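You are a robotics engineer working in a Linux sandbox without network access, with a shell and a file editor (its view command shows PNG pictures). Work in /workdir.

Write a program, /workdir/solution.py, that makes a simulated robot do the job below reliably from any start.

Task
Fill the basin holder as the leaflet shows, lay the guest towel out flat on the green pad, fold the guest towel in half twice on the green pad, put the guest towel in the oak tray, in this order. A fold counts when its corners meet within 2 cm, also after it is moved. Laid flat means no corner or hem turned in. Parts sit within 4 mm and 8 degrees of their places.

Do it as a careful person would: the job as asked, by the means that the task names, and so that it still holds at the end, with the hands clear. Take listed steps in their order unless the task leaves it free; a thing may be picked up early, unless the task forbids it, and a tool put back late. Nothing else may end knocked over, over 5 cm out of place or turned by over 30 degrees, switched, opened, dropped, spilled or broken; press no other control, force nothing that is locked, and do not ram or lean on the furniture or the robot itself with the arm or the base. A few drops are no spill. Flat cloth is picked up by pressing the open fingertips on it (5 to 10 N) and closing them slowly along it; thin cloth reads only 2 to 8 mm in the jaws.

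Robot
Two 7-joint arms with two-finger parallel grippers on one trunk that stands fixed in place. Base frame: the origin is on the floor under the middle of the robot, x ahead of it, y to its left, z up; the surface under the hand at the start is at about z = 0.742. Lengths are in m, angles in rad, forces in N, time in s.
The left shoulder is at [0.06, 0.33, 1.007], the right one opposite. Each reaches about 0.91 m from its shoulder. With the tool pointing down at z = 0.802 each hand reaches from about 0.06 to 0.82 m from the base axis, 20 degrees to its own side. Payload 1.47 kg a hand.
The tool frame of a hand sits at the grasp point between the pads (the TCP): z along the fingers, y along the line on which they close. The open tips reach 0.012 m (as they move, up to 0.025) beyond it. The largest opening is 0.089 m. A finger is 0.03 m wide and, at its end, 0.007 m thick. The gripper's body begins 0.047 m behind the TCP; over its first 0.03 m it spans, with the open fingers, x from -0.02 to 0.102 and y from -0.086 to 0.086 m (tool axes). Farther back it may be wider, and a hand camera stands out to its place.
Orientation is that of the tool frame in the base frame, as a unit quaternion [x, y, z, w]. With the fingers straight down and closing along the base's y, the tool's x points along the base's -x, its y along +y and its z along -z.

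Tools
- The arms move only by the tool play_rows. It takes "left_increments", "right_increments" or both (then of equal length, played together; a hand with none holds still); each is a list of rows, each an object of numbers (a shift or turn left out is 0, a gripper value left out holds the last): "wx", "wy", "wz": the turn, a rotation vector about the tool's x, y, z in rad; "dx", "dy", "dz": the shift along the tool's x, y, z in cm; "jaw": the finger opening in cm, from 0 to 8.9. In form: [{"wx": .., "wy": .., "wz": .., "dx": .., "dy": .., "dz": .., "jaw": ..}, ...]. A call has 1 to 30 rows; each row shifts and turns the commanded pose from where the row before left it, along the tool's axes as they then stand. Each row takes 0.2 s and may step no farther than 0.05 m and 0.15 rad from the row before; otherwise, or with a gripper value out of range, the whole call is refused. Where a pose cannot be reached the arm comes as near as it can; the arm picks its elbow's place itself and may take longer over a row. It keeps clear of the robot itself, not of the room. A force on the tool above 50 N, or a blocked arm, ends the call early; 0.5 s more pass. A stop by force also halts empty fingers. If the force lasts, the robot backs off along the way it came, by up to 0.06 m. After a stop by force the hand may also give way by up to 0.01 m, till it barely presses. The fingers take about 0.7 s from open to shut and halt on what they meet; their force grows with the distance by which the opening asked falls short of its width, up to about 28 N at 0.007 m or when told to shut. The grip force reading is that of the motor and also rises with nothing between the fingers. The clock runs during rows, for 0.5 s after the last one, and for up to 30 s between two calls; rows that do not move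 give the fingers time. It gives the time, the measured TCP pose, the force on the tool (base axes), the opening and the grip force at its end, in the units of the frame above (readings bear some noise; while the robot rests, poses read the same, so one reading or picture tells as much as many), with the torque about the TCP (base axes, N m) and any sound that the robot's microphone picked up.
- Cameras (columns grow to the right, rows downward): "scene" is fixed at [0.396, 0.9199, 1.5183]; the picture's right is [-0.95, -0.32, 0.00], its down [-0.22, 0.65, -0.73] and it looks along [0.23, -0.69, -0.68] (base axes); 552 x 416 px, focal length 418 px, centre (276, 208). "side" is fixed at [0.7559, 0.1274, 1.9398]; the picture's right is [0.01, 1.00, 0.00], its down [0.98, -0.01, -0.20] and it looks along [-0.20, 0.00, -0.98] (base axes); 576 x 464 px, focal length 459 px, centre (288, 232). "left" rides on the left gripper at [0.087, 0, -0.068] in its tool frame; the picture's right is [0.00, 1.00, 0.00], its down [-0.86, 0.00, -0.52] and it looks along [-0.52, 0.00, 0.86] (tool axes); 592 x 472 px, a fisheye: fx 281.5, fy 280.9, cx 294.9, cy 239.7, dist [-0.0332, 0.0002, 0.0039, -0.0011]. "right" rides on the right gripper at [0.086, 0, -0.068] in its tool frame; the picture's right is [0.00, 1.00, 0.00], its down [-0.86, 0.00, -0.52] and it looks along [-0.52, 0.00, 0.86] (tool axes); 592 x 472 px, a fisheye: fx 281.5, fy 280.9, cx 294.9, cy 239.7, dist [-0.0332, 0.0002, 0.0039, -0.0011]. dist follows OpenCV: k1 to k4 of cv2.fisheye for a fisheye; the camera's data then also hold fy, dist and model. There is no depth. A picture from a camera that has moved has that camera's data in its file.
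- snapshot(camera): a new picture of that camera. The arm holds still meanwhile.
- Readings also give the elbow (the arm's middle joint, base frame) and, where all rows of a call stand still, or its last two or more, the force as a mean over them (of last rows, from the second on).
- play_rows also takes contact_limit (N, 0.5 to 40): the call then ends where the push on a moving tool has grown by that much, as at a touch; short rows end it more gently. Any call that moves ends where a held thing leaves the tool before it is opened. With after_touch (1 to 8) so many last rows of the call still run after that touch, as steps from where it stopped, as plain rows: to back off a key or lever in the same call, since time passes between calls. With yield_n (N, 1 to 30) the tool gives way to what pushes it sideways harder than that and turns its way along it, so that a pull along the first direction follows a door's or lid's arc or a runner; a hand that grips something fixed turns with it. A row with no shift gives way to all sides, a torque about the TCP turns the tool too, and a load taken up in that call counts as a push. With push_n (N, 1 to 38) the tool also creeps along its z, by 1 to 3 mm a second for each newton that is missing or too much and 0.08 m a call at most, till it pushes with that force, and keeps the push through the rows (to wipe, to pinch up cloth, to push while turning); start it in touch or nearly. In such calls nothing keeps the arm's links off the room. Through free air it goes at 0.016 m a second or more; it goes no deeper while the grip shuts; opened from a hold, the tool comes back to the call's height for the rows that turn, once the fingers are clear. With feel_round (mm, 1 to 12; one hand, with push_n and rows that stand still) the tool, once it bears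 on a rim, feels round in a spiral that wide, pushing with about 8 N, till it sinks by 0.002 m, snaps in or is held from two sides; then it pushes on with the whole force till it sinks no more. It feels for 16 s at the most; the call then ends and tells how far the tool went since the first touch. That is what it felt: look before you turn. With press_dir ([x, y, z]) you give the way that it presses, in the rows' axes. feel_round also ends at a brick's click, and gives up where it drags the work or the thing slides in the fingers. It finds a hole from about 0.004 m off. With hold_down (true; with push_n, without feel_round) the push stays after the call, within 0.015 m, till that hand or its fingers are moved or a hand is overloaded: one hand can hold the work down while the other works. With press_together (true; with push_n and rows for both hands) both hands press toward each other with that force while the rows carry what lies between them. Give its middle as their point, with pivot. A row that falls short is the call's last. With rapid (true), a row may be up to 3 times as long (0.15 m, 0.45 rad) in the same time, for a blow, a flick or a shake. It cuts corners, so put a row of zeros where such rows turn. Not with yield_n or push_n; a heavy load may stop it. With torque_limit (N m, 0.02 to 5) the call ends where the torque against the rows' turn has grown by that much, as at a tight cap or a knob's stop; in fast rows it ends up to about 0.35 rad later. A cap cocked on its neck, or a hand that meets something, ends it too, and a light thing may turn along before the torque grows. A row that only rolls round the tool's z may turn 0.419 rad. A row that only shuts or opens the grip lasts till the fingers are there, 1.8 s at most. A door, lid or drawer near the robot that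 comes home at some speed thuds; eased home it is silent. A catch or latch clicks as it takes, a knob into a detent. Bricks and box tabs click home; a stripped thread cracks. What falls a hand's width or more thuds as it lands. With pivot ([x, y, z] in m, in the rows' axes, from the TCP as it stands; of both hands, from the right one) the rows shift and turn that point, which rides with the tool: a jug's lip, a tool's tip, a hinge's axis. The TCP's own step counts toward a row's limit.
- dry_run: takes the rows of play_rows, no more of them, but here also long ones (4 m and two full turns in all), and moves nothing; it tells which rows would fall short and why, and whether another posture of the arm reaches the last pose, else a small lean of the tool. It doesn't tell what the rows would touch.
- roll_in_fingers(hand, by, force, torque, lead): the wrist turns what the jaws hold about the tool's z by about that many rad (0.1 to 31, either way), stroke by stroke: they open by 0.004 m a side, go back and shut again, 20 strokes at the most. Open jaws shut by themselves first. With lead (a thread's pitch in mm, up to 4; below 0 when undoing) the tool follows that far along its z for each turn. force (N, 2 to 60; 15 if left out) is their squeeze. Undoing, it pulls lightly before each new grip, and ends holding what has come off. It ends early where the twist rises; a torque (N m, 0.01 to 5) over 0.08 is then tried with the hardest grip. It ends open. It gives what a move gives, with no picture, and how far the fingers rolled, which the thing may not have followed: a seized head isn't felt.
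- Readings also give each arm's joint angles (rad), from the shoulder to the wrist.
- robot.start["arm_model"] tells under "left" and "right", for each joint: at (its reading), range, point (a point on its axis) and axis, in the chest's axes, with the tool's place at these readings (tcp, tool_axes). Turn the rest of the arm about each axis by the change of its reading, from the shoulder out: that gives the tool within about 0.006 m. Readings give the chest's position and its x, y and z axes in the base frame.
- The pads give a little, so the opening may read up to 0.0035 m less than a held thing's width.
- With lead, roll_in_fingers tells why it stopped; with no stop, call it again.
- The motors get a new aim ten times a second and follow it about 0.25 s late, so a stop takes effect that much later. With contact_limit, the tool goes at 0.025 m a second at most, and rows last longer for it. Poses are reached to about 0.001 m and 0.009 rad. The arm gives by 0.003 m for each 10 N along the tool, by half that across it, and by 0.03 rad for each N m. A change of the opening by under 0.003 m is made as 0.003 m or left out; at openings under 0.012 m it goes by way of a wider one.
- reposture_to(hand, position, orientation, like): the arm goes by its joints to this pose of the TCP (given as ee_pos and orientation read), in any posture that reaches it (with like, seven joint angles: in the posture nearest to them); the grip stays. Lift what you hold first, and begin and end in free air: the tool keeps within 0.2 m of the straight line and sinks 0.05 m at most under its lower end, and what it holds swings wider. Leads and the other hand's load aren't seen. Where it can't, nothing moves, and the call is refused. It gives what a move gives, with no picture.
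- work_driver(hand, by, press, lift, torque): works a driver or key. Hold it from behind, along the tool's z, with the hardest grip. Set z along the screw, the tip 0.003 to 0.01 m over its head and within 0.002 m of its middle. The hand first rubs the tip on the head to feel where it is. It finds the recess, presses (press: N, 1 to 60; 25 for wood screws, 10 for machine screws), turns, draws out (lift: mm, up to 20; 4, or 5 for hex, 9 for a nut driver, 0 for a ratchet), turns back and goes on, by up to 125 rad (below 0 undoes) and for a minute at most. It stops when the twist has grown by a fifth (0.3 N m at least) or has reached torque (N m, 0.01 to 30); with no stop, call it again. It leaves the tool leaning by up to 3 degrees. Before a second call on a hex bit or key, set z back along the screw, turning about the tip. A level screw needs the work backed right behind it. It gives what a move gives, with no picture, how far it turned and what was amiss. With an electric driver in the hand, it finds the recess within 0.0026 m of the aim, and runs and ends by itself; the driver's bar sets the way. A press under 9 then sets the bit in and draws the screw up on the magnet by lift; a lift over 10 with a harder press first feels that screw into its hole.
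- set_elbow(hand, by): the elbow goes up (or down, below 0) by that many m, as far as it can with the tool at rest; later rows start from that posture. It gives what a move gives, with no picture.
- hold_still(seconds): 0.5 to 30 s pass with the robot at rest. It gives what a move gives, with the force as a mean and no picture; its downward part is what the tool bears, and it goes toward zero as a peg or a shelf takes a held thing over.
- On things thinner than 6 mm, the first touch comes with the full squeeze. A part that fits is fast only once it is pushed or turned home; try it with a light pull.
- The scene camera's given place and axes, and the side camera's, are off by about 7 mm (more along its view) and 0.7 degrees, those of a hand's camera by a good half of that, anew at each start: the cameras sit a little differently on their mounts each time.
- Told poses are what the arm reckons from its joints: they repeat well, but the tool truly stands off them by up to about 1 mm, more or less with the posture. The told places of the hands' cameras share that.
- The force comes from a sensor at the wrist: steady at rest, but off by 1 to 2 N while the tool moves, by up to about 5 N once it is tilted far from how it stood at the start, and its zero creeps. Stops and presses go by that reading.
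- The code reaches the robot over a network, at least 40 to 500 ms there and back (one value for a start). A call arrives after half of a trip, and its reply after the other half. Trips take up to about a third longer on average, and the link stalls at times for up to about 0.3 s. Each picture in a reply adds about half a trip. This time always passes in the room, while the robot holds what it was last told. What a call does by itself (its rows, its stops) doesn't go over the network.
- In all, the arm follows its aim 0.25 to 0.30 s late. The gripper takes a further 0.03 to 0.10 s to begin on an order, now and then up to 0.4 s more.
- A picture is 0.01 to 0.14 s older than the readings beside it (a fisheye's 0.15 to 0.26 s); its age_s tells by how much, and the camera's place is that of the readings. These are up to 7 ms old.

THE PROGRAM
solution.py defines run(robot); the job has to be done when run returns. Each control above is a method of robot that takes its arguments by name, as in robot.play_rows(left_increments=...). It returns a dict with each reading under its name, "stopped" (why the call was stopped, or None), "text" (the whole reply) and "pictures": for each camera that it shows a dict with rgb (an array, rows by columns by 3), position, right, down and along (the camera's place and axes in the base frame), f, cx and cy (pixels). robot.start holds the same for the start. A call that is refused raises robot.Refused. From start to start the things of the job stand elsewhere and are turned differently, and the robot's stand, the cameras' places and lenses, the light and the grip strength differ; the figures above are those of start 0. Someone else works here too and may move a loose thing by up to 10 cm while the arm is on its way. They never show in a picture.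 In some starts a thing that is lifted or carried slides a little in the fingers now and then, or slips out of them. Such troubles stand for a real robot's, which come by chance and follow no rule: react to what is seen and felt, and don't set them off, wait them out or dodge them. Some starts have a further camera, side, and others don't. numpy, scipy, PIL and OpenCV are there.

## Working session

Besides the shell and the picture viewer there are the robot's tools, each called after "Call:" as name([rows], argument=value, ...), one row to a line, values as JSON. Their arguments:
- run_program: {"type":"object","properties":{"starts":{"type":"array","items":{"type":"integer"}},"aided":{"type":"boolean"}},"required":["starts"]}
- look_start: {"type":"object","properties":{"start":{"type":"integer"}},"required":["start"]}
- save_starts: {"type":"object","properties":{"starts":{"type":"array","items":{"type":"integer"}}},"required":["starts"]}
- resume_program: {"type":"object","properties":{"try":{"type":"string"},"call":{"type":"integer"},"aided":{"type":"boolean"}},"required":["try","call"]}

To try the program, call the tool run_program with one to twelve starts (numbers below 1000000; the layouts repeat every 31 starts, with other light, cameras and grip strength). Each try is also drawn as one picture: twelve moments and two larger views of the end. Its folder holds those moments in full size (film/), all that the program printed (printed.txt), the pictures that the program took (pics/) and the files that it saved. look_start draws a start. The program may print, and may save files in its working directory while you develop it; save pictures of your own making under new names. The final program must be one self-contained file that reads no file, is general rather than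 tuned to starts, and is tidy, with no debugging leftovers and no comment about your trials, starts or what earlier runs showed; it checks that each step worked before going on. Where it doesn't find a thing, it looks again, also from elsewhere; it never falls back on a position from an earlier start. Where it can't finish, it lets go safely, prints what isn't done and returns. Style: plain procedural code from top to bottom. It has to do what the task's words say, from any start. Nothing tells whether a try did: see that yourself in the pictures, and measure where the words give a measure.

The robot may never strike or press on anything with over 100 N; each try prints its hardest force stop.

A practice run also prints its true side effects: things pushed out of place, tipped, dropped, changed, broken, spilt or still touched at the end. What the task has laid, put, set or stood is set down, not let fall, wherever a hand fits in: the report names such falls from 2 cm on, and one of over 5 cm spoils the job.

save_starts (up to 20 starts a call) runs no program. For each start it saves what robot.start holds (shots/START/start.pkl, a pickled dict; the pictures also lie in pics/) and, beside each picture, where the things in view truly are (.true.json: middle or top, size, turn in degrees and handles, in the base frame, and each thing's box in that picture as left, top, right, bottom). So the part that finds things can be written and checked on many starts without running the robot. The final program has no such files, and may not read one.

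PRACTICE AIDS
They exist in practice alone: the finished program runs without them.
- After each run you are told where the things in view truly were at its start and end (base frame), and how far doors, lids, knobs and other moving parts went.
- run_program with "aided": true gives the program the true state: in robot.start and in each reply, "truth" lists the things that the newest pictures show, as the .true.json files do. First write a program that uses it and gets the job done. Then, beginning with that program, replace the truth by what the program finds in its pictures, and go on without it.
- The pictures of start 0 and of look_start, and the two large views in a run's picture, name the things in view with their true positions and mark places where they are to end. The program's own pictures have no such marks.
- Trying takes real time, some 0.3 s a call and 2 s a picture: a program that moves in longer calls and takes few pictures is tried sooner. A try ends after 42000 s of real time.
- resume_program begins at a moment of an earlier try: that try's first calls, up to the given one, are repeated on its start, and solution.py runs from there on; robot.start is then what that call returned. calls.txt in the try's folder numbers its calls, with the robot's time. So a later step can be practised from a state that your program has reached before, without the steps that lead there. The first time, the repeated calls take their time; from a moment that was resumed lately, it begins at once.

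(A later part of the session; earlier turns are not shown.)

```bash
cd /workdir; cat dev/p5_main.py dev/p2_camera.py; cat dev/dbg.py; cat dev/b.sh dev/lg.sh dev/sum.sh
```

```text
# ---------------------------------------------------------------- the job

def fold_and_store(left_to_do):
    """Lay the towel flat, fold it twice and put it in the tray. A step that fails its check sends it back to the first."""
    steps = list(left_to_do)
    for _ in range(5):
        left_to_do[:] = steps
        cells = lay_flat()
        dbg_fold("flat", cells)  #DBG
        left_to_do.pop(0)
        try:
            cells = fold_across(fold_lengthwise(cells))
            left_to_do.pop(0)
            put_in_tray(cells)
            _D["cycle"] = _D.get("cycle", 0) + 1  #DBG
            if _D["cycle"] < CYCLES: continue  #DBG
            left_to_do.pop(0)
            return
        except Trouble as trouble:
            print("Beginning anew with the towel, as", trouble)
            dbg("TROUBLE", trouble)  #DBG
            let_go()
    raise Trouble("the towel could not be folded well")


def run(robot):
    left_to_do = ["fill the basin holder", "lay the towel flat", "fold the towel twice", "put the towel in the tray"]
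    wake(robot)
    if "truth" in robot.start: _D['truth'].update({t['name']: t for t in robot.start['truth']})  #DBG
    try:
        views = find_pad()
        go({"right": [parked("right")]})
        views += side_views()
        calibrate(views)
        fill_holder([view for view in views if view["hand"] == "left"])
        left_to_do.pop(0)
        go({"left": [parked("left")]})
        find_tray()
        choose_spot()
        dbg("spot", pad_local(known["spot"]), holder_side(known["frames"][HOLDER]))  #DBG
        fold_and_store(left_to_do)
    except Trouble as trouble:
        print("Stopping, as", trouble)
        dbg("FAILED", trouble)  #DBG
    print("Not done: " + ", ".join(left_to_do) if left_to_do else "All done.")
# ---------------------------------------------------------------- the hand cameras

def view_of(hand, picture):
    """A hand's picture with its colours as logs of red and blue over green, and the parts free of the gripper."""
    rgb = picture["rgb"].astype(np.float32)
    logs = np.log(cv2.GaussianBlur(rgb, (0, 0), 0.8) + 2)
    view = dict(picture, hand=hand, rgb=rgb, light=logs[..., 1], tint=logs[..., [0, 2]] - logs[..., 1:2])
    rows, columns = np.indices(rgb.shape[:2])
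    inside = np.hypot(columns - view["cx"], rows - view["cy"]) < 1.02 * view["f"]
    body = rows > view["cy"] + 0.55 * view["f"]
    dark = (rgb.max(-1) < 62) & (rows > view["cy"]) & (np.abs(view["tint"]).max(-1) < 0.3)
    fingers = ndimage.binary_propagation(body, mask=body | ndimage.binary_opening(dark, iterations=2))
    fingers = cv2.morphologyEx(fingers.astype(np.uint8), cv2.MORPH_CLOSE, np.ones((11, 11), np.uint8))
    view["free"] = inside & (cv2.dilate(fingers, np.ones((9, 9), np.uint8)) == 0)
    green = view["free"] & (view["tint"][..., 0] < -0.09) & (view["tint"][..., 1] < -0.05) & (view["light"] > 4.2)
    if green.sum() > 8000 or hand not in known["tint"]:
        known["tint"][hand] = np.median(view["tint"][green], axis=0) if green.any() else np.array([-0.21, -0.25])
    view["red"], view["blue"] = np.moveaxis(view["tint"] - known["tint"][hand], -1, 0).astype(np.float32)
    return view


def look(hand):
    return view_of(hand, call("snapshot", camera=hand)["pictures"][hand])


def camera_pose(view, mount=None):
    """The camera's place and axes, with its mount's error taken out."""
    mount = known["mount"].get(view["hand"], np.zeros(6)) if mount is None else mount
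    axes = np.array([view["right"], view["down"], view["along"]], float).T
    return view["position"] + axes @ mount[:3], axes @ spin(mount[3:])


def bend(view, angle):
    k = view["dist"]
    return angle * (1 + angle ** 2 * (k[0] + angle ** 2 * (k[1] + angle ** 2 * (k[2] + angle ** 2 * k[3]))))


def project(view, points):
    """The pixels of points in the base frame."""
    origin, axes = camera_pose(view)
    x, y, z = np.moveaxis((np.asarray(points, float) - origin) @ axes, -1, 0)
    radius = np.hypot(x, y) + 1e-12
    scale = bend(view, np.minimum(np.arctan2(radius, z), 1.6)) / radius
    return np.stack([view["cx"] + view["f"] * scale * x, view["cy"] + view["fy"] * scale * y], -1)


def rays(view, pixels, mount=None):
    """The camera's place and the directions in which it sees these pixels."""
    origin, axes = camera_pose(view, mount)
    pixels = np.asarray(pixels, float)
    x, y = (pixels[..., 0] - view["cx"]) / view["f"], (pixels[..., 1] - view["cy"]) / view["fy"]
    radius = np.hypot(x, y) + 1e-12
    angle = radius
    for _ in range(6):
        angle = angle + radius - bend(view, angle)
    return origin, np.stack([np.sin(angle) * x / radius, np.sin(angle) * y / radius, np.cos(angle)], -1) @ axes.T


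def on_level(view, pixels, z, mount=None):
    """Where the pixels' rays meet the level z, as x and y."""
    origin, ways = rays(view, pixels, mount)
    return origin[:2] + ways[..., :2] * (z - origin[2]) / np.minimum(ways[..., 2:], -1e-3)


def sample(image, pixels):
    """An image's values at a two-dimensional array of pixels."""
    return cv2.remap(image.astype(np.float32), pixels.astype(np.float32), None, cv2.INTER_LINEAR)


def on_z(xy, z):
    return np.concatenate([xy, np.broadcast_to(z, np.shape(xy)[:-1])[..., None]], -1)


def largest(mask):
    labels, count = ndimage.label(mask)
    return labels == 1 + np.argmax(np.bincount(labels.ravel())[1:]) if count else np.zeros(mask.shape, bool)


def pad_colour(view):
    return view["free"] & (np.abs(view["red"]) < 0.13) & (np.abs(view["blue"]) < 0.13)


def table_colour(view):
    return view["free"] & (np.abs(view["red"] - 0.3) < 0.06) & (np.abs(view["blue"] - 0.02) < 0.06)


# ---------------------------------------------------------------- the pad, and the cameras' mounts

def pad_axes(pad=None):
    yaw = (known["pad"] if pad is None else pad)[2]
    return np.array([heading(yaw), across(heading(yaw))]).T


def pad_point(x, y):
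    """The point x beyond and y to the left of the pad's middle."""
    return known["pad"][:2] + pad_axes() @ [x, y]


def pad_local(xy):
    return (np.asarray(xy)[..., :2] - known["pad"][:2]) @ pad_axes()


def rough_pad(views):
    """The pad's middle and turn from the green in these views, or None."""
    grid = np.moveaxis(np.mgrid[0.15:1.15:0.004, -0.6:0.6:0.004], 0, -1)
    green = np.zeros(grid.shape[:2], bool)
    for view in views:
        green |= sample(pad_colour(view), project(view, on_z(grid, PAD_Z))) > 0.5
    green = largest(ndimage.binary_opening(green, np.ones((7, 7))))
    if green.sum() < 5000:
        return None
    middle, size, degrees = cv2.minAreaRect(grid[green].astype(np.float32))
    if np.abs(np.sort(size) - 2 * PAD_HALF).max() > 0.05:
        return None
    return np.r_[middle, wrap(4 * np.radians(degrees)) / 4]


def pad_edge_pixels(view, width):
    """Pixels on the pad's edges, sought within width of where they should be, and each edge's normal."""
    offsets = np.linspace(-width, width, 41)
    spots, normals = [], []
    for normal in np.array([[1.0, 0], [-1, 0], [0, 1], [0, -1]]):
        reach = np.abs(across(normal)) @ PAD_HALF - 0.02
        for along in np.arange(-reach, reach, 0.008):
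            spots.append(normal * PAD_HALF + along * across(normal))
            normals.append(normal)
    spots, normals = np.array(spots), np.array(normals)
    lines = known["pad"][:2] + (spots[:, None] + offsets[:, None] * normals[:, None]) @ pad_axes().T
    pixels = project(view, on_z(lines, PAD_Z))
    redness = sample(view["rgb"][..., 0], pixels)
    inner, outer = redness[:, :4].mean(1), redness[:, -4:].mean(1)
    good = (sample(pad_colour(view), pixels)[:, :4].min(1) > 0.9) & (sample(view["free"], pixels).min(1) > 0.9)
    good &= (sample(view["red"], pixels)[:, -3] > 0.22) & (sample(view["blue"], pixels)[:, -3] < 0.15) & (outer > 1.3 * inner)
    share = (redness - inner[:, None]) / (outer - inner + 1e-6)[:, None]
    after = np.clip(np.argmax(share > 0.5, axis=1), 1, 40)
    each = np.arange(len(spots))
    part = (0.5 - share[each, after - 1]) / (share[each, after] - share[each, after - 1] + 1e-9)
    found = pixels[each, after - 1] + np.clip(part, 0, 1)[:, None] * (pixels[each, after] - pixels[each, after - 1])
    return found[good], normals[good]


def calibrate(views):
    """Fit the pad's place and the errors of the cameras' mounts to the pad's edges in these views."""
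    def misses(values):
        out = [values[3:15] / np.tile([0.004] * 3 + [0.007] * 3, 2)]
        for view, (pixels, normals) in zip(views, edges):
            mount = values[3:9] if view["hand"] == "left" else values[9:15]
            seen = on_level(view, pixels, PAD_Z, mount)
            distance = np.linalg.norm(on_z(seen, PAD_Z) - view["position"], axis=1)
            local = (seen - values[:2]) @ pad_axes(values)
            beyond = (local * normals).sum(1) - np.abs(normals) @ PAD_HALF
            out.append(beyond / distance ** 2 * (view["position"][2] - PAD_Z) * view["f"])
        return np.concatenate(out)

    values = np.r_[known["pad"], np.zeros(12)]
    for width in (0.022, 0.012, 0.01):
        edges = [pad_edge_pixels(view, width) for view in views]
        values = least_squares(misses, values, loss="soft_l1", f_scale=0.5, x_scale=0.003).x
        known["pad"], known["mount"] = values[:3], {"left": values[3:9], "right": values[9:15]}
    dbg("calibrated", np.round(values * 1000, 1).tolist(), [len(e[0]) for e in edges], np.median(np.abs(misses(values))))  #DBG


def find_pad():
    """Look at the pad with both hands from several sides, and give those views."""
    views = [view_of(hand, known["robot"].start["pictures"][hand]) for hand in HANDS]
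    reposture("left", np.array([0.45, 0.30, 1.06]), tool(-0.5))
    reposture("right", np.array([0.45, -0.20, 1.06]), tool(0.4))
    for left, right in (((0.50, 0.16), (0.50, -0.16)), ((0.58, 0.28), (0.58, -0.04)), ((0.58, 0.04), (0.58, -0.28))):
        go({"left": [leaning("left", at(left, 1.06), 0.0, 0.2)], "right": [leaning("right", at(right, 1.06), 0.0, 0.2)]}, rest=1)
        views += [look(hand) for hand in HANDS]
        known["pad"] = rough_pad(views)
        if known["pad"] is not None:
            break
    else:
        raise Trouble("the green pad was not found")
    go({hand: [leaning(hand, at(pad_point(-0.06, SIDE[hand] * 0.2), 0.97), -SIDE[hand] * np.pi / 2)] for hand in HANDS}, rest=1)
    return views + [look(hand) for hand in HANDS]


import time as _time, pickle as _pickle
_D={'t0':_time.time(),'n':0,'truth':{}}
def dbg(*a):
    np.set_printoptions(precision=3,suppress=True,linewidth=200)
    with open('log.txt','a') as f: print(f"[{known['reply']['time']:.0f}/{_time.time()-_D['t0']:.0f} c{_D['n']}]",*a,file=f)
def dbg_reply(control,r):
    _D['n']+=1
    if 'left_ee_pos' in r:
        with open('joints.txt','a') as f: print(_D['n'],control,*[f"{h[0]} {np.round(r[h+'_ee_pos'],2).tolist()} {np.round(r[h+'_joint angles'],2).tolist()} e{r[h+'_elbow'][2]:.2f}".replace(', ',',') for h in HANDS],file=f)
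    if 'truth' in r: _D['truth'].update({t['name']:t for t in r['truth']})
    if control=='snapshot':
        with open('snaps.txt','a') as f: print(repr(dict(n=_D['n'],pose={h:[x.tolist() for x in pose(h)] for h in HANDS},open={h:opening(h) for h in HANDS},truth=[{k:v for k,v in t.items() if k not in('box','size')} for t in r.get('truth',[])],held={k:np.asarray(v).tolist() for k,v in known.get('held',{}).items()},frames={k:[x.tolist() for x in v] for k,v in known['frames'].items()},seated=known['seated'])),file=f)
    for line in r['text'].split('\n'):
        if not line.startswith(('time','left_','right_','chest','left joints','right joints','taken','stops so far')): dbg('   !',control,line[:150])
def dbg_state(tag,hands=None):
    r=known['reply'];t=_D['truth'].get('guest towel',{})
    dbg(tag,*[f"{h[0]}{np.round(r[h+'_ee_pos'],3).tolist()} F{r[h+'_force']} o{r[h+'_opening']*1000:.1f}" for h in (hands or HANDS)])
    if t: dbg('      T',str(t['own_corners']).replace(' ','').replace('0.','.'),t['lies_open'],t['top_z'],{k:v for k,v in t.items() if k not in('own_corners','lies_open','top_z','name','corners','centre','box')} or '')
def dbg_image(tag,im):
    cv2.imwrite(f"d{_D['n']:03d}_{tag}.png",np.ascontiguousarray(np.clip(im,0,255).astype(np.uint8)[...,::-1]))
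def dbg_dump(tag,obj):
    _pickle.dump(obj,open(f"d{_D['n']:03d}_{tag}.pkl",'wb'))


def dbg_map(cells):
    im=np.zeros(cells.shape+(3,),np.uint8); im[cells]=(170,100,190)
    px=lambda p:(int(round((p[1]-CELLS[0,0,1])/CELL)),int(round((p[0]-CELLS[0,0,0])/CELL)))
    cv2.polylines(im,[np.array([px(pad_point(a*PAD_HALF[0],b*PAD_HALF[1])) for a,b in((1,1),(1,-1),(-1,-1),(-1,1))])],True,(0,160,0),1)
    if cells.sum()>500:
        for t in tips_of(cells): cv2.circle(im,px(t['place']),3,(255,255,0),-1)
    for c in _D['truth'].get('guest towel',{}).get('own_corners',[]): cv2.circle(im,px(c),6,(0,255,255),1)
    dbg_image('map',im[::-1,::-1][70:420,60:560]); dbg_state('seen',[]) 


def dbg_fit(*a): pass
_N={'toothbrush tube':'tube','tooth beaker':'beak','mouthwash bottle':'blue','hand cream bottle':'pink','wrapped soap':'soap','basin holder':'hold'}
def dbg_truth(tag,name=None):
    out=[]
    for n in ([name] if name else _N):
        t=_D['truth'].get(n)
        f=held_frame() if known.get('held',{}).get('name')==n else known['frames'].get(n)
        if not t: continue
        e='?' if f is None else np.round(1000*(placed(f,[0,0,THINGS[n]['size'][2]/2])-t['centre'])).astype(int).tolist()
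        out.append(f"{_N[n]}{e}"+(f" tilt{t['tilt']} foot{t['foot_top_z'][0]}" if name or t['tilt']>3 else '')+(f" yaw{(np.degrees(bearing(f[1][:,0]))-t['yaw']+90)%180-90:.1f}" if f is not None and n in(SOAP,HOLDER) else ''))
    dbg(tag,'ERR',*out)


def dbg_fold(tag,cells=None):
    t=_D['truth'].get('guest towel')
    s='' if cells is None else 'rect %s %.3f %.3f %.3f'%(np.round(rectangle_of(cells)[0],3).tolist(),bearing(rectangle_of(cells)[1])-np.pi/2,*rectangle_of(cells)[2:])
    if t:
        c=np.array(t['own_corners']); c=c[np.argsort(c[:,2])]
        d=np.linalg.norm(c[:,None,:2]-c[None,:,:2],axis=-1)
        if d.max()<.12: s+=' MAX %d rel %s'%(1000*d.max(),np.rint(1000*(c[1:,:2]-c[0,:2])).astype(int).tolist())
        else:
            for side in (c[c[:,1]>c[:,1].mean()],c[c[:,1]<=c[:,1].mean()]):
                if len(side)==2: s+=' pair %s'%np.rint(1000*(side[1]-side[0])).astype(int).tolist()
        s+=' open %s top %s'%(t['lies_open'],t['top_z'])
    dbg('==',tag,s)
#!/bin/bash
# b.sh [final] | b.sh CYCLES
cd /workdir; P="dev/p1_motion.py dev/p2_camera.py dev/p3_see.py dev/p3_holder.py dev/p4_towel.py dev/p5_main.py"
if [ "$1" = final ]; then dev/build.sh final $P; else echo "CYCLES=${1:-1}" > dev/var.py; dev/build.sh $P dev/var.py; fi
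#!/bin/bash
# lg.sh rundir [from] [to]: compact log
python3 - "$@" <<'P'
import sys,re
L=open(f'/workdir/runs/{sys.argv[1]}/log.txt').read().split('\n')
a=int(sys.argv[2]) if len(sys.argv)>2 else 0; b=int(sys.argv[3]) if len(sys.argv)>3 else 9999
skip=False;out=[]
for l in L:
    m=re.match(r'\[(\d+)/(\d+) c(\d+)\] (.*)',l)
    if not m:
        if l and out and not skip: out[-1]+=' '+l.strip()[:150]
        continue
    if not a<=int(m[3])<=b: skip=True; continue
    t=m[4].replace('np.float64','').replace('array','').replace(', ',',').replace('0.','.')
    t=re.sub(r'(\.\d{3})\d+',r'\1',t)
    if t.strip().startswith('T '):
        if not skip: out[-1]+=' '+t.strip()
        continue
    skip=t.startswith(('above','opened')) 
    if t.startswith('seen'): t='seen'
    if not skip: out.append(f'{m[1]}s c{m[3]} '+t.strip()[:170])
print('\n'.join(out))
P
#!/bin/bash
# sum.sh run pattern
for d in /workdir/runs/$1_start*; do echo "--- ${d##*start}"; grep -E "${2:-==}" $d/log.txt | sed -E 's/\[([0-9]*)\/[0-9]* c([0-9]*)\]/c\2/; s/== //; s/rect \[[^]]*\] //; s/, /,/g; s/([ -[,])0\./\1./g; s/ top .*//' | cut -c1-${3:-140}; done
```

```bash
cd /workdir; dev/sum.sh 024 "passed its limit|blocked|TROUBLE|FAILED" 150
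```

```text
--- 32
c100 TROUBLE a move was cut short: stopped in row 7 (left hand): the held thing left the tool; the commanded pose is now the measured one
c228 TROUBLE the fingers hold only some of the towel's layers
c242 TROUBLE the towel is not in view
c258 TROUBLE the towel is not in view
c274 TROUBLE the towel is not in view
c420 TROUBLE the towel shows no side corner
c490 TROUBLE the fingers hold only some of the towel's layers
c504 TROUBLE the towel is not in view
c525 TROUBLE a move was cut short: stopped in row 13 (left hand): the held thing left the tool; the commanded pose is now the measured one
c722 TROUBLE the fingers hold only some of the towel's layers
c736 TROUBLE the towel is not in view
c752 TROUBLE the towel is not in view
c779 TROUBLE the towel shows no side corner
c938 TROUBLE the towel shows no side corner
c939 FAILED the towel does not come to lie flat
--- 34
c142 TROUBLE the towel shows no side corner
c234 TROUBLE the fingers hold only some of the towel's layers
c248 TROUBLE the towel is not in view
c264 TROUBLE the towel is not in view
c291 TROUBLE the towel shows no side corner
c441 FAILED the towel does not come to lie flat
--- 36
c208 TROUBLE the towel slipped out of the fingers
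c247    ! play_rows stopped in row 2 (right hand): the force on the tool passed its limit at 52 N (the readings are from after the stop); the commande
c412 TROUBLE the fingers hold only some of the towel's layers
c426 TROUBLE the towel is not in view
c460 TROUBLE the towel is not in view
c494 TROUBLE a move was cut short: stopped in row 15 (left hand): the held thing left the tool; the commanded pose is now the measured one
c514 TROUBLE the towel is not in view
c617 TROUBLE the towel shows no side corner
c626 TROUBLE a pinch caught no cloth
c627 FAILED the towel does not come to lie flat
--- 39
c142 TROUBLE the towel shows no side corner
c266 TROUBLE the towel shows no side corner
--- 40
c90 TROUBLE the hand cream bottle is not seen in its socket
c278 TROUBLE the towel shows no side corner
c404    ! play_rows stopped in row 17 (right hand): the force on the tool passed its limit at 53 N (the readings are from after the stop); the command
--- 44
c24 TROUBLE a move was cut short: stopped in row 8 (left hand): the held thing left the tool; the commanded pose is now the measured one
c285 TROUBLE the towel shows no side corner
c294 TROUBLE a pinch caught no cloth
--- 51
c164 TROUBLE the towel slipped out of the fingers
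c177 TROUBLE a move was cut short: stopped in row 4 (right hand): the held thing left the tool; the commanded pose is now the measured one
c197 TROUBLE the towel is not in view
c331 TROUBLE the towel shows no side corner
c380 FAILED the towel does not come to lie flat
--- 54
c92 TROUBLE the hand cream bottle is not seen in its socket
c227 TROUBLE a hem of the towel is out of reach
c231 TROUBLE a hem of the towel is out of reach
c235 TROUBLE a hem of the towel is out of reach
c239 TROUBLE a hem of the towel is out of reach
c243 TROUBLE a hem of the towel is out of reach
c244 FAILED the towel could not be folded well
--- 57
c174    ! play_rows stopped in row 14 (right hand): the arm was blocked; the commanded pose is now the measured one
c174 TROUBLE a move was cut short: stopped in row 14 (right hand): the arm was blocked; the commanded pose is now the measured one
c201 TROUBLE the towel shows no side corner
c272 TROUBLE the fingers hold only some of the towel's layers
c286 TROUBLE the towel is not in view
c302 TROUBLE the towel is not in view
c319 TROUBLE the towel is not in view
c335 TROUBLE the towel is not in view
c396 TROUBLE the towel shows no side corner
c522 FAILED the towel does not come to lie flat
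--- 61
c117 TROUBLE the holder has moved
c127 TROUBLE the holder has moved
c136 TROUBLE the holder has moved
c232    ! play_rows stopped in row 2 (right hand): the force on the tool passed its limit at 53 N (the readings are from after the stop); the commande
c432    ! play_rows stopped in row 2 (right hand): the force on the tool passed its limit at 54 N (the readings are from after the stop); the commande
--- 74
c52 TROUBLE the tooth beaker is not seen in its socket
c68 TROUBLE a move was cut short: stopped in row 4 (left hand): the held thing left the tool; the commanded pose is now the measured one
c288 TROUBLE the towel is not in view
--- 86
c92 TROUBLE the mouthwash bottle does not go into its socket
```

```bash
cd /workdir; dev/lg.sh 024_start36 236 252; echo; dev/lg.sh 024_start61 226 236; echo; dev/lg.sh 024_start40 396 408; echo; dev/lg.sh 024_start57 160 178; sed -n 245,248p runs/024_start36/joints.txt | cut -c1-200; grep -E "^(24[5-8]) " runs/024_start36/joints.txt;  grep -E "^(23[0-3]) " runs/024_start61/joints.txt; grep -E "^(40[2-5]) " runs/024_start40/joints.txt; grep -E "^(17[1-5]) " runs/024_start57/joints.txt
```

```text
450s c236 over l[.462,.207,.784] F[.4,.2,.0] o4.7 r[.464,-.177,.784] F[.3,.2,-.1] o4.3 T [[.463,.224,.763],[.428,.224,.751],[.429,-.204,.747],[.465,-.196,.76]] .52 .778
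457s c243 seen T [[.435,.221,.763],[.428,.224,.751],[.429,-.204,.747],[.433,-.191,.763]] .52 .763
457s c243 == fold1 rect [.504,.011] .005 .436 .151 pair [7,-3,12] pair [4,13,16] open .52 top .763
467s c246 shut r[.491,-.194,.768] F[.5,-44.4,-2.4] o3.0 T [[.436,.22,.763],[.428,.223,.751],[.429,-.204,.745],[.437,-.204,.764]] .52 .764
468s c247 ! play_rows stopped in row 2 (right hand): the force on the tool passed its limit at 52 N (the readings are from after the stop); the commanded pose is now the me
472s c250 seen T [[.439,.132,.762],[.431,.145,.751],[.437,-.195,.948],[.449,-.184,.974]] .4 .974
472s c250 tail [.43 .15] [ .998 -.066] [ .49  -.191]
479s c252 over r[.492,.11,.798] F[.3,.1,.4] o11.7 T [[.436,.133,.757],[.431,.145,.751],[.436,.11,.785],[.446,.116,.806]] .26 .81

382s c228 seen T [[.424,.181,.751],[.424,.179,.757],[.428,-.239,.765],[.426,-.251,.749]] .51 .765
382s c228 == fold1 rect [.497,-.036] -.006 .438 .150 pair [0,-2,6] pair [2,12,16] open .51 top .765
391s c231 shut r[.483,-.242,.768] F[.0,-45.2,-2.6] o34.8 T [[.425,.181,.752],[.427,.177,.758],[.428,-.249,.762],[.427,-.251,.752]] .51 .763
392s c232 ! play_rows stopped in row 2 (right hand): the force on the tool passed its limit at 53 N (the readings are from after the stop); the commanded pose is now the me
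396s c235 seen T [[.426,.098,.751],[.429,.088,.756],[.429,-.236,.957],[.43,-.249,.946]] .39 .958
396s c235 tail [.428 .097] [ 1.    -.014] [ .484 -.239]

786s c401 seen T [[.419,.186,.763],[.414,.186,.752],[.415,-.247,.751],[.409,-.238,.759]] .51 .763
786s c401 == fold1 rect [.482,-.032] -.024 .440 .149 pair [5,0,11] pair [-6,9,8] open .51 top .763
796s c404 ! play_rows stopped in row 17 (right hand): the force on the tool passed its limit at 53 N (the readings are from after the stop); the commanded pose is now the m
796s c404 shut r[.465,-.244,.77] F[-3.5,-3.0,8.3] o21.6 T [[.42,.176,.762],[.415,.181,.752],[.416,-.254,.753],[.415,-.255,.759]] .5 .762
801s c408 seen T [[.412,.083,.761],[.411,.099,.749],[.419,-.252,.941],[.417,-.248,.964]] .39 .964
801s c408 tail [.411 .102] [ .995 -.104] [ .465 -.244]

334s c161 shut l[.595,-.067,.772] F[-2.4,2.9,6.6] o7.1 T [[.593,-.07,.76],[.581,-.082,.77],[.566,-.425,.891],[.537,-.271,.746]] .33 .905
340s c164 ! play_rows stopped in row 5 (left hand): the force on the tool changed by as much as was asked; the commanded pose now lies on the row's line,as far along as th
340s c164 taut l[.797,.097,1.032] F[-.1,-1.9,-.1] o7.1 r[.798,-.289,1.028] F[-.2,1.9,-.3] o5.6 T [[.801,.095,1.021],[.78,.093,1.02],[.797,-.289,1.001],[.768,-.114,.829]] .28 1.034
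344s c165 laid .386 of .401 l[.487,.096,.81] F[.6,-4.6,-.2] o7.1 r[.486,-.286,.81] F[-.3,4.4,-.1] o4.1 T [[.485,.096,.799],[.466,.093,.807],[.475,-.287,.785],[.604,-.106,.745]] .31 .81
351s c169 seen T [[.455,.151,.745],[.438,.088,.766],[.477,-.288,.785],[.604,-.107,.745]] .37 .799
351s c169 side [ .605 -.107] 1.6
360s c172 shut l[.554,-.109,.77] F[5.2,-2.9,5.8] o4.3 T [[.455,.151,.745],[.438,.088,.766],[.476,-.288,.785],[.577,-.095,.745]] .34 .799
365s c174 ! play_rows stopped in row 14 (right hand): the arm was blocked; the commanded pose is now the measured one
365s c174 TROUBLE a move was cut short: stopped in row 14 (right hand): the arm was blocked; the commanded pose is now the measured one
371s c176 ! play_rows right hand out of reach,approached as far as the arm can: row 1 (row 1: the arm can't take that pose from this posture; short by .0 m and .105 rad)
316 play_rows l [0.44,0.18,0.89] [0.67,-0.1,-0.28,2.4,-0.03,0.84,0.42] e1.30 r [0.44,-0.22,0.81] [0.3,0.03,-0.02,2.52,0.01,0.6,0.27] e1.30
317 play_rows l [0.56,0.24,0.98] [0.55,0.12,-0.56,1.92,0.53,1.19,-1.8] e1.29 r [0.44,-0.22,0.81] [0.3,0.03,-0.02,2.52,0.01,0.6,0.27] e1.30
319 play_rows l [0.55,0.12,0.88] [0.84,0.46,-0.52,1.73,0.26,1.15,-1.56] e1.25 r [0.44,-0.22,0.81] [0.3,0.03,-0.02,2.52,0.01,0.6,0.27] e1.30
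320 play_rows l [0.55,0.12,0.78] [0.81,0.62,-0.47,1.81,0.37,0.93,-1.63] e1.22 r [0.44,-0.22,0.81] [0.3,0.03,-0.02,2.52,0.01,0.6,0.27] e1.30
245 play_rows l [0.56,0.23,0.98] [0.62,0.13,-0.62,1.93,0.54,1.17,-1.8] e1.29 r [0.49,-0.19,0.77] [0.71,0.31,-0.44,2.31,0.65,0.59,-0.3] e1.27
246 play_rows l [0.56,0.23,0.98] [0.62,0.13,-0.62,1.93,0.54,1.17,-1.8] e1.29 r [0.49,-0.19,0.77] [0.74,0.33,-0.46,2.31,0.62,0.57,-0.23] e1.27
247 play_rows l [0.56,0.23,0.98] [0.62,0.12,-0.62,1.93,0.54,1.16,-1.8] e1.29 r [0.49,-0.19,0.77] [0.72,0.32,-0.45,2.32,0.61,0.57,-0.23] e1.27
248 play_rows l [0.56,0.23,0.98] [0.62,0.13,-0.62,1.93,0.54,1.17,-1.8] e1.29 r [0.49,-0.19,0.96] [0.84,-0.05,-0.53,2.1,-0.03,1.09,0.33] e1.30
230 play_rows l [0.56,0.18,0.98] [0.61,0.14,-0.5,1.92,0.54,1.12,-1.71] e1.29 r [0.48,-0.24,0.77] [0.56,0.26,-0.4,2.38,0.62,0.57,-0.36] e1.28
231 play_rows l [0.56,0.18,0.98] [0.61,0.14,-0.5,1.92,0.54,1.12,-1.71] e1.29 r [0.48,-0.24,0.77] [0.59,0.27,-0.42,2.38,0.56,0.55,-0.29] e1.28
232 play_rows l [0.56,0.18,0.98] [0.61,0.13,-0.5,1.92,0.54,1.12,-1.7] e1.29 r [0.48,-0.24,0.77] [0.57,0.26,-0.4,2.39,0.56,0.55,-0.3] e1.28
233 play_rows l [0.56,0.18,0.98] [0.61,0.14,-0.5,1.92,0.54,1.12,-1.71] e1.29 r [0.48,-0.24,0.96] [0.66,-0.12,-0.43,2.18,-0.06,1.08,0.27] e1.30
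402 play_rows l [0.55,0.18,0.98] [0.39,0.08,-0.26,1.96,0.5,1.1,-1.67] e1.29 r [0.47,-0.23,0.88] [0.57,-0.06,-0.42,2.4,0.27,0.79,-0.01] e1.30
403 play_rows l [0.55,0.18,0.98] [0.39,0.08,-0.26,1.96,0.5,1.1,-1.67] e1.29 r [0.46,-0.23,0.77] [0.61,0.22,-0.42,2.44,0.61,0.55,-0.3] e1.28
404 play_rows l [0.55,0.18,0.98] [0.39,0.08,-0.26,1.96,0.5,1.1,-1.67] e1.29 r [0.46,-0.24,0.77] [0.61,0.22,-0.42,2.46,0.57,0.51,-0.28] e1.28
405 play_rows l [0.55,0.18,0.98] [0.39,0.08,-0.26,1.96,0.5,1.1,-1.67] e1.29 r [0.46,-0.24,0.79] [0.63,0.16,-0.46,2.46,0.47,0.55,-0.18] e1.29
171 play_rows l [0.57,-0.12,0.78] [0.76,1.14,-0.24,0.83,0.43,1.34,-1.68] e1.08 r [0.49,-0.29,0.81] [0.69,0.16,-0.59,2.38,0.15,0.63,-0.0] e1.29
172 play_rows l [0.55,-0.11,0.77] [0.8,1.01,-0.24,1.08,0.44,1.21,-1.73] e1.12 r [0.49,-0.29,0.81] [0.69,0.16,-0.59,2.38,0.15,0.63,-0.0] e1.29
173 play_rows l [0.55,-0.11,0.78] [0.8,0.99,-0.24,1.08,0.43,1.24,-1.71] e1.12 r [0.49,-0.29,0.81] [0.69,0.16,-0.59,2.38,0.15,0.63,-0.0] e1.29
174 play_rows l [0.81,0.08,1.03] [0.55,0.79,-0.44,1.01,0.47,0.81,-1.51] e1.18 r [0.82,-0.16,1.04] [0.42,0.77,-0.4,0.98,0.44,0.93,-0.01] e1.18
175 play_rows l [0.51,0.07,0.82] [0.98,0.38,-0.47,2.06,0.29,0.74,-1.36] e1.26 r [0.51,-0.18,0.82] [0.81,0.25,-0.5,2.23,0.21,0.68,0.16] e1.28
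```

```bash
cd /workdir; for d in runs/024_start*; do echo "--- ${d##*start}"; grep -E "==|spot|calibrated" $d/log.txt | sed -E 's/\[([0-9]*)\/[0-9]* c([0-9]*)\]/c\2/; s/== //; s/, /,/g; s/([ -[,])0\./\1./g; s/ top .*//; s/(calibrated \[[^,]*,[^,]*,[^,]*),.*/\1/' | cut -c1-130; done
```

```text
--- 32
c15 calibrated [678.2,.4,1.8
c138 spot [-.07  -.005] .2692364416823136
c190 flat rect [.618,.003] .000 .440 .286 pair [-276,-5,5] pair [-272,-2,10] open 1.0
c203 fold1 rect [.54,.003] .012 .444 .147 pair [-10,-5,13] pair [-6,-2,13] open .52
c219 fold2 rect [.544,.048] .046 .231 .143 MAX 27 rel [[-12,-6],[-11,21],[-6,8]] open .27
c223 width .072
c331 flat rect [.619,.006] .005 .437 .287 pair [-275,-6,10] pair [-270,-3,5] open 1.0
c343 fold1 rect [.543,.008] .022 .441 .149 pair [-9,2,18] pair [-7,3,10] open .5
c359 fold2 rect [.535,.062] -.034 .234 .146 MAX 28 rel [[-14,0],[-4,27],[-7,8]] open .27
c363 width .072
c379 tray rect [.627,-.39] 1.566 .229 .141 MAX 30 rel [[30,-7],[12,-4],[14,-1]] open .26
c453 flat rect [.617,.008] -.003 .439 .287 pair [-272,-7,0] pair [-277,4,4] open 1.0
c465 fold1 rect [.54,.006] -.015 .441 .148 pair [-3,7,12] pair [-9,-2,15] open .52
c481 fold2 rect [.539,.06] -.082 .233 .145 MAX 27 rel [[-4,4],[1,27],[3,8]] open .27
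c485 width .06
c684 flat rect [.616,-.011] .010 .442 .286 pair [-273,-9,12] pair [-277,-4,1] open 1.0
c697 fold1 rect [.537,-.012] .005 .442 .147 pair [-9,4,10] pair [-9,6,14] open .5
c713 fold2 rect [.536,.043] -.041 .233 .146 MAX 29 rel [[-1,29],[-9,5],[3,14]] open .27
c717 width .06
--- 34
c15 calibrated [628.7,51.1,1.4
c119 spot [-.07  -.005] .36534881947015396
c196 flat rect [.568,.047] .008 .442 .286 pair [276,-1,1] pair [-275,1,8] open 1.0
c209 fold1 rect [.5,.048] .005 .442 .145 pair [3,-1,8] pair [0,13,5] open .52
c225 fold2 rect [.493,.09] .011 .227 .146 MAX 16 rel [[2,-2],[-1,14],[-5,9]] open .27
c229 width .072
--- 36
c15 calibrated [628.9,5.7,.1
c136 spot [-.07  -.032] .18843402411272495
c231 flat rect [.57,.012] .007 .440 .287 pair [-276,-7,6] pair [-276,2,2] open 1.0
c243 fold1 rect [.504,.011] .005 .436 .151 pair [7,-3,12] pair [4,13,16] open .52
c259 fold2 rect [.492,.037] -.013 .226 .147 MAX 31 rel [[5,-12],[11,7],[3,-23]] open .26
c263 width .06
c278 tray rect [.586,-.332] 1.522 .224 .142 MAX 39 rel [[-13,-7],[-1,-14],[-37,2]] open .26
c375 flat rect [.57,.019] .003 .440 .287 pair [-276,-4,7] pair [-275,0,9] open 1.0
c387 fold1 rect [.502,.02] .005 .438 .147 pair [0,-3,7] pair [3,10,10] open .52
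c403 fold2 rect [.495,.071] .028 .229 .148 MAX 20 rel [[2,17],[0,-3],[-3,8]] open .26
c407 width .072
--- 39
c15 calibrated [527.8,-10.1,-1.0
c118 spot [ .02  -.005] .27855971964232507
c177 flat rect [.559,-.102] -.013 .441 .289 pair [-278,-2,0] pair [-275,2,14] open 1.0
c189 fold1 rect [.489,-.101] -.025 .439 .151 pair [10,-1,21] pair [-2,13,8] open .52
c205 fold2 rect [.482,-.059] -.000 .224 .146 MAX 13 rel [[4,-1],[5,12],[8,10]] open .26
c210 width .072
c225 tray rect [.473,-.486] 1.469 .225 .143 MAX 15 rel [[1,-7],[12,-10],[3,-6]] open .27
c369 flat rect [.555,-.099] -.004 .440 .287 pair [-274,2,8] pair [-272,3,10] open 1.0
c381 fold1 rect [.486,-.098] -.009 .439 .147 pair [1,-3,9] pair [-1,9,4] open .51
c397 fold2 rect [.478,-.057] -.025 .227 .146 MAX 18 rel [[-1,-3],[5,14],[3,8]] open .28
c401 width .06
c416 tray rect [.477,-.493] 1.546 .223 .141 MAX 15 rel [[1,1],[12,-6],[-1,2]] open .26
--- 40
c15 calibrated [527.0,.2,-2.3
c137 spot [ .02  -.032] .20269315083875694
c190 flat rect [.556,-.03] -.012 .441 .286 pair [-276,0,5] pair [-277,1,5] open 1.0
c202 fold1 rect [.485,-.029] -.025 .439 .150 pair [2,0,9] pair [-2,11,16] open .52
c219 fold2 rect [.482,.019] -.017 .225 .145 MAX 13 rel [[0,-1],[4,12],[3,5]] open .26
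c223 width .06
c238 tray rect [.489,-.383] 1.406 .222 .143 MAX 16 rel [[14,-8],[0,1],[4,0]] open .26
c388 flat rect [.553,-.032] -.003 .442 .285 pair [-275,2,7] pair [-275,4,8] open 1.0
c401 fold1 rect [.482,-.032] -.024 .440 .149 pair [5,0,11] pair [-6,9,8] open .51
c417 fold2 rect [.477,-.012] -.108 .221 .145 MAX 31 rel [[-3,-16],[10,12],[11,-19]] open .26
c421 width .072
c438 tray rect [.48,-.397] 1.570 .226 .140 MAX 36 rel [[-3,-7],[15,-11],[-21,-7]] open .27
--- 44
c15 calibrated [627.4,98.7,-1.3
c142 spot [-.07  -.005] .27397735831642883
c194 flat rect [.561,.094] .000 .442 .287 pair [-276,1,8] pair [-276,0,7] open 1.0
c207 fold1 rect [.487,.096] .001 .442 .151 pair [-5,1,11] pair [-4,10,10] open .52
c223 fold2 rect [.482,.082] .010 .230 .145 MAX 14 rel [[-6,1],[-4,14],[-2,9]] open .26
c227 width .06
c244 tray rect [.576,-.281] 1.493 .214 .156 MAX 83 rel [[44,13],[83,4],[74,12]] open .26
c327 flat rect [.572,.085] -.059 .448 .287 pair [-280,8,2] pair [-274,4,10] open 1.0
c339 fold1 rect [.496,.089] -.061 .443 .149 pair [-4,4,15] pair [-7,6,11] open .52
c356 fold2 rect [.492,.079] -.121 .227 .145 MAX 23 rel [[-7,4],[3,23],[5,9]] open .27
c360 width .072
c377 tray rect [.561,-.274] 1.528 .225 .141 MAX 17 rel [[5,3],[11,-1],[-6,-2]] open .27
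--- 51
c15 calibrated [678.8,51.1,.3
c131 spot [-.07  -.005] .2579784573307947
--- 54
c15 calibrated [678.3,-5.3,-.1
c139 spot [-.07  -.032] .20088295528409653
c227 flat rect [.622,-.061] .020 .440 .290 pair [-264,-16,21] pair [-276,1,0] open .99
c231 flat rect [.622,-.061] .020 .441 .290 pair [-264,-16,21] pair [-276,1,0] open .99
c235 flat rect [.623,-.062] .025 .440 .289 pair [-264,-16,21] pair [-276,1,0] open .99
c239 flat rect [.623,-.061] .023 .441 .290 pair [-264,-16,21] pair [-276,1,0] open .99
c243 flat rect [.623,-.062] .024 .440 .289 pair [-264,-16,21] pair [-276,1,0] open .99
--- 57
c15 calibrated [677.1,-51.1,-.0
c146 spot [-.07  -.005] .26276669525778995
c235 flat rect [.616,-.065] .000 .440 .286 pair [-275,-3,0] pair [-275,2,12] open 1.0
c247 fold1 rect [.535,-.061] -.015 .447 .145 pair [-2,8,16] pair [-12,8,11] open .5
c263 fold2 rect [.535,-.014] -.049 .231 .145 MAX 31 rel [[-2,31],[-5,7],[6,17]] open .27
c267 width .06
--- 61
c15 calibrated [627.2,-.7,-.0
c163 spot [-.07  -.032] .1906073424645702
c216 flat rect [.567,-.036] .003 .441 .289 pair [-275,-4,8] pair [-277,-1,5] open 1.0
c228 fold1 rect [.497,-.036] -.006 .438 .150 pair [0,-2,6] pair [2,12,16] open .51
c244 fold2 rect [.498,-.018] -.052 .231 .142 MAX 24 rel [[3,-10],[13,3],[8,-21]] open .26
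c248 width .06
c263 tray rect [.589,-.386] 1.486 .225 .142 MAX 26 rel [[-1,-5],[-3,-12],[-26,-2]] open .27
c416 flat rect [.565,-.035] -.007 .441 .287 pair [-276,2,6] pair [-276,4,6] open 1.0
c428 fold1 rect [.497,-.034] -.026 .442 .150 pair [2,-3,6] pair [0,14,19] open .51
c445 fold2 rect [.484,-.009] -.056 .226 .148 MAX 21 rel [[4,-7],[6,-8],[2,-21]] open .27
c449 width .072
c464 tray rect [.572,-.381] 1.571 .218 .156 open .26
--- 74
c15 calibrated [628.9,-49.4,1.5
c152 spot [-.07  -.013] .23095439567512926
c205 flat rect [.564,-.06] .000 .442 .286 pair [-275,3,9] pair [-276,4,10] open 1.0
c217 fold1 rect [.496,-.06] .005 .442 .145 pair [2,1,7] pair [6,14,10] open .52
c234 fold2 rect [.488,-.012] .008 .227 .148 MAX 17 rel [[8,15],[1,0],[-1,9]] open .27
c238 width .06
c255 tray rect [.581,-.444] 1.545 .226 .145 MAX 19 rel [[2,-1],[11,-9],[-2,6]] open .27
c356 flat rect [.566,-.068] .006 .441 .287 pair [-276,-6,6] pair [-277,1,4] open 1.0
c368 fold1 rect [.497,-.066] -.006 .443 .149 pair [3,2,8] pair [0,12,16] open .52
c385 fold2 rect [.492,-.028] .017 .226 .145 MAX 12 rel [[2,1],[1,12],[2,10]] open .27
c389 width .072
c406 tray rect [.578,-.438] 1.460 .224 .141 MAX 13 rel [[3,-4],[11,-6],[-1,0]] open .26
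--- 86
c15 calibrated [527.6,-10.1,-1.9
c201 spot [ .02  -.018] .22564371757631885
c254 flat rect [.554,-.097] -.022 .440 .285 pair [276,-9,0] pair [-276,5,7] open 1.0
c267 fold1 rect [.485,-.093] -.036 .443 .150 pair [0,-5,14] pair [-2,17,15] open .5
c284 fold2 rect [.48,-.049] .000 .219 .150 MAX 16 rel [[-1,-6],[-4,9],[0,10]] open .26
c288 width .06
c303 tray rect [.466,-.489] 1.536 .222 .146 MAX 12 rel [[-1,2],[11,5],[3,4]] open .26
c511 flat rect [.55,-.118] -.003 .443 .285 pair [-275,-2,7] pair [-273,0,12] open 1.0
c523 fold1 rect [.481,-.118] -.020 .444 .148 pair [7,0,13] pair [-2,12,12] open .52
c539 fold2 rect [.476,-.077] -.045 .226 .144 MAX 16 rel [[2,1],[9,14],[13,9]] open .27
c543 width .072
c558 tray rect [.482,-.495] 1.519 .224 .142 MAX 16 rel [[1,-5],[10,-11],[-6,-7]] open .27
```

```bash
cd /workdir; grep -n "def holder_side" -A75 dev/p3_holder.py
```

```text
381:def holder_side(frame):
382-    """How far to the left of the pad's middle the holder begins."""
383-    length, width, _ = THINGS[HOLDER]["size"]
384-    return pad_local(placed(frame, [(a * length / 2, b * width / 2, 0) for a in (1, -1) for b in (1, -1)]))[:, 1].min()
385-
386-
387-def make_room():
388-    """If the holder stands on the pad, slide it aside by its end, no farther than it may be off its place."""
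389-    frame, home = known["frames"][HOLDER], known["home"]
390-    if holder_side(frame) > 0.245:
391-        return
392-    goals = [(at(home[0][:2] + shift * pad_axes()[:, 1], frame[0][2]), spin(turn * UP) @ home[1])
393-             for shift in np.arange(0.0, 0.0421, 0.007) for turn in np.linspace(-0.36, 0.36, 13)]
394-    goal = max(goals, key=lambda goal: min(holder_side(goal), 0.26) - 0.02 * np.linalg.norm(turn_between(frame[1], goal[1]))
395-               - 0.1 * np.linalg.norm(goal[0] - frame[0]))
396-    yaws = bearing(frame[1][:, 0]) + np.array([0, np.pi])
397-    grip, _ = min((best_pose([HOLDER, SOAP], placed(frame, [0.108, 0, 0.027]), yaws, pitch, WIDE, 0.002)
398-                   for pitch in np.arange(-0.3, 0.8, 0.1)), key=lambda result: result[1])
399-    dbg("nudge", holder_side(frame), holder_side(goal), grip and grip[0])  #DBG
400-    if grip is None:
401-        return
402-    if (track(HOLDER, [close_view(*grip)]) or 1.0) > 0.004:
403-        raise Trouble("the holder has moved")
404-    go({"left": [hover(*grip), grip[0] + 0.04 * UP]}, speed=0.1)
405-    go({"left": [grip[0]]}, contact_limit=6.0)
406-    set_jaws(["left"], 0.0)
407-    if abs(opening("left") - THINGS[HOLDER]["size"][1]) < 0.005:
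408-        end = placed(goal, within(frame, grip[0])) + 0.001 * UP, goal[1] @ frame[1].T @ grip[1]
409-        move({"left": [end]}, speed=0.02, contact_limit=20.0)
410-        turn = wrap(bearing(pose("left")[1][:, 0]) - bearing(grip[1][:, 0]))
411-        known["frames"][HOLDER] = placed(pose("left"), within(grip, frame[0])), spin(turn * UP) @ frame[1]
412-        note(HOLDER, known["frames"][HOLDER])
413-    set_jaws(["left"], WIDE)
414-    rise(["left"])
415-    dbg_truth("nudged", HOLDER)  #DBG
416-
417-
418-def fill_holder(views):
419-    """Put the parts in the holder in the leaflet's order, clear the pad, and see them all in their sockets."""
420-    take_stock(views)
421-    mishap = cleared = False
422-    for _ in range(18):
423-        try:
424-            if mishap:
425-                free_the_hand()
426-                take_stock()
427-            missing, mishap = [name for name in PARTS if name not in known["seated"]], False
428-            if missing:
429-                put_in_holder(missing[0])
430-            elif cleared:
431-                return
432-            else:
433-                make_room()
434-                take_stock()
435-                cleared = True
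436-        except Trouble as trouble:
437-            print("Trying again, as", trouble)
438-            dbg("TROUBLE", trouble)  #DBG
439-            mishap = True
440-    raise Trouble("not all parts could be put in the holder")
441-
442-
```

```bash
cd /workdir; cat > dev/hmap.py <<'E'
import json,numpy as np,cv2,glob
ims=[]
for s in range(31):
    T={}
    for f in glob.glob(f'shots/{s}/pics/*.true.json'):
        d=json.load(open(f)); d=d if isinstance(d,list) else d.get('things',d)
        for t in d: T[t['name']]=t
    pad=[t for n,t in T.items() if 'pad' in n][0]; h=T['basin holder']; tr=T.get('oak tray')
    pc=np.array(pad.get('centre',pad.get('top',[0,0,0]))[:2]); hc=np.array(h['centre'][:2])-pc
    yaw=np.radians(h['yaw']); R=np.array([[np.cos(yaw),-np.sin(yaw)],[np.sin(yaw),np.cos(yaw)]])
    P=hc+np.array([[a*.1215,b*.036] for a,b in((1,1),(1,-1),(-1,-1),(-1,1))])@R.T
    k=P[:,1].argmin()
    print(s,'pad',pc.round(3),'holder',hc.round(3),h['yaw'],'low corner',P[k].round(3),'tray',tr and (np.array(tr['centre'][:2])-pc).round(3),tr and tr['yaw'])
E
python3 dev/hmap.py
```

```text
0 pad [0.578 0.05 ] holder [-0.06  0.27] -7.0 low corner [0.056 0.219] tray [-0.04 -0.39] -90.0
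1 pad [0.678 0.   ] holder [-0.048  0.32 ] 174.0 low corner [0.069 0.271] tray [-0.04 -0.39] -90.0
2 pad [ 0.628 -0.05 ] holder [-0.014  0.311] -1.0 low corner [0.107 0.273] tray [-0.04 -0.39] -90.0
3 pad [0.628 0.05 ] holder [0.005 0.49 ] -75.0 low corner [0.002 0.363] tray [-0.04 -0.39] -90.0
4 pad [0.628 0.   ] holder [-0.095  0.323] 171.0 low corner [0.019 0.268] tray None None
5 pad [0.628 0.05 ] holder [-0.014  0.265] -107.0 low corner [-0.015  0.138] tray [-0.04 -0.39] -90.0
6 pad [ 0.578 -0.05 ] holder [-0.02   0.271] -41.0 low corner [0.048 0.164] tray [-0.04 -0.39] -90.0
7 pad [ 0.578 -0.1  ] holder [-0.081  0.274] 147.0 low corner [0.001 0.178] tray [-0.04 -0.39] -90.0
8 pad [ 0.528 -0.1  ] holder [-0.079  0.317] 0.0 low corner [0.042 0.281] tray None NoneTraceback (most recent call last):
  File "/workdir/dev/hmap.py", line 8, in <module>
    pad=[t for n,t in T.items() if 'pad' in n][0]; h=T['basin holder']; tr=T.get('oak tray')
        ~~~~~~~~~~~~~~~~~~~~~~~~~~~~~~~~~~~~~~^^^
IndexError: list index out of range
```

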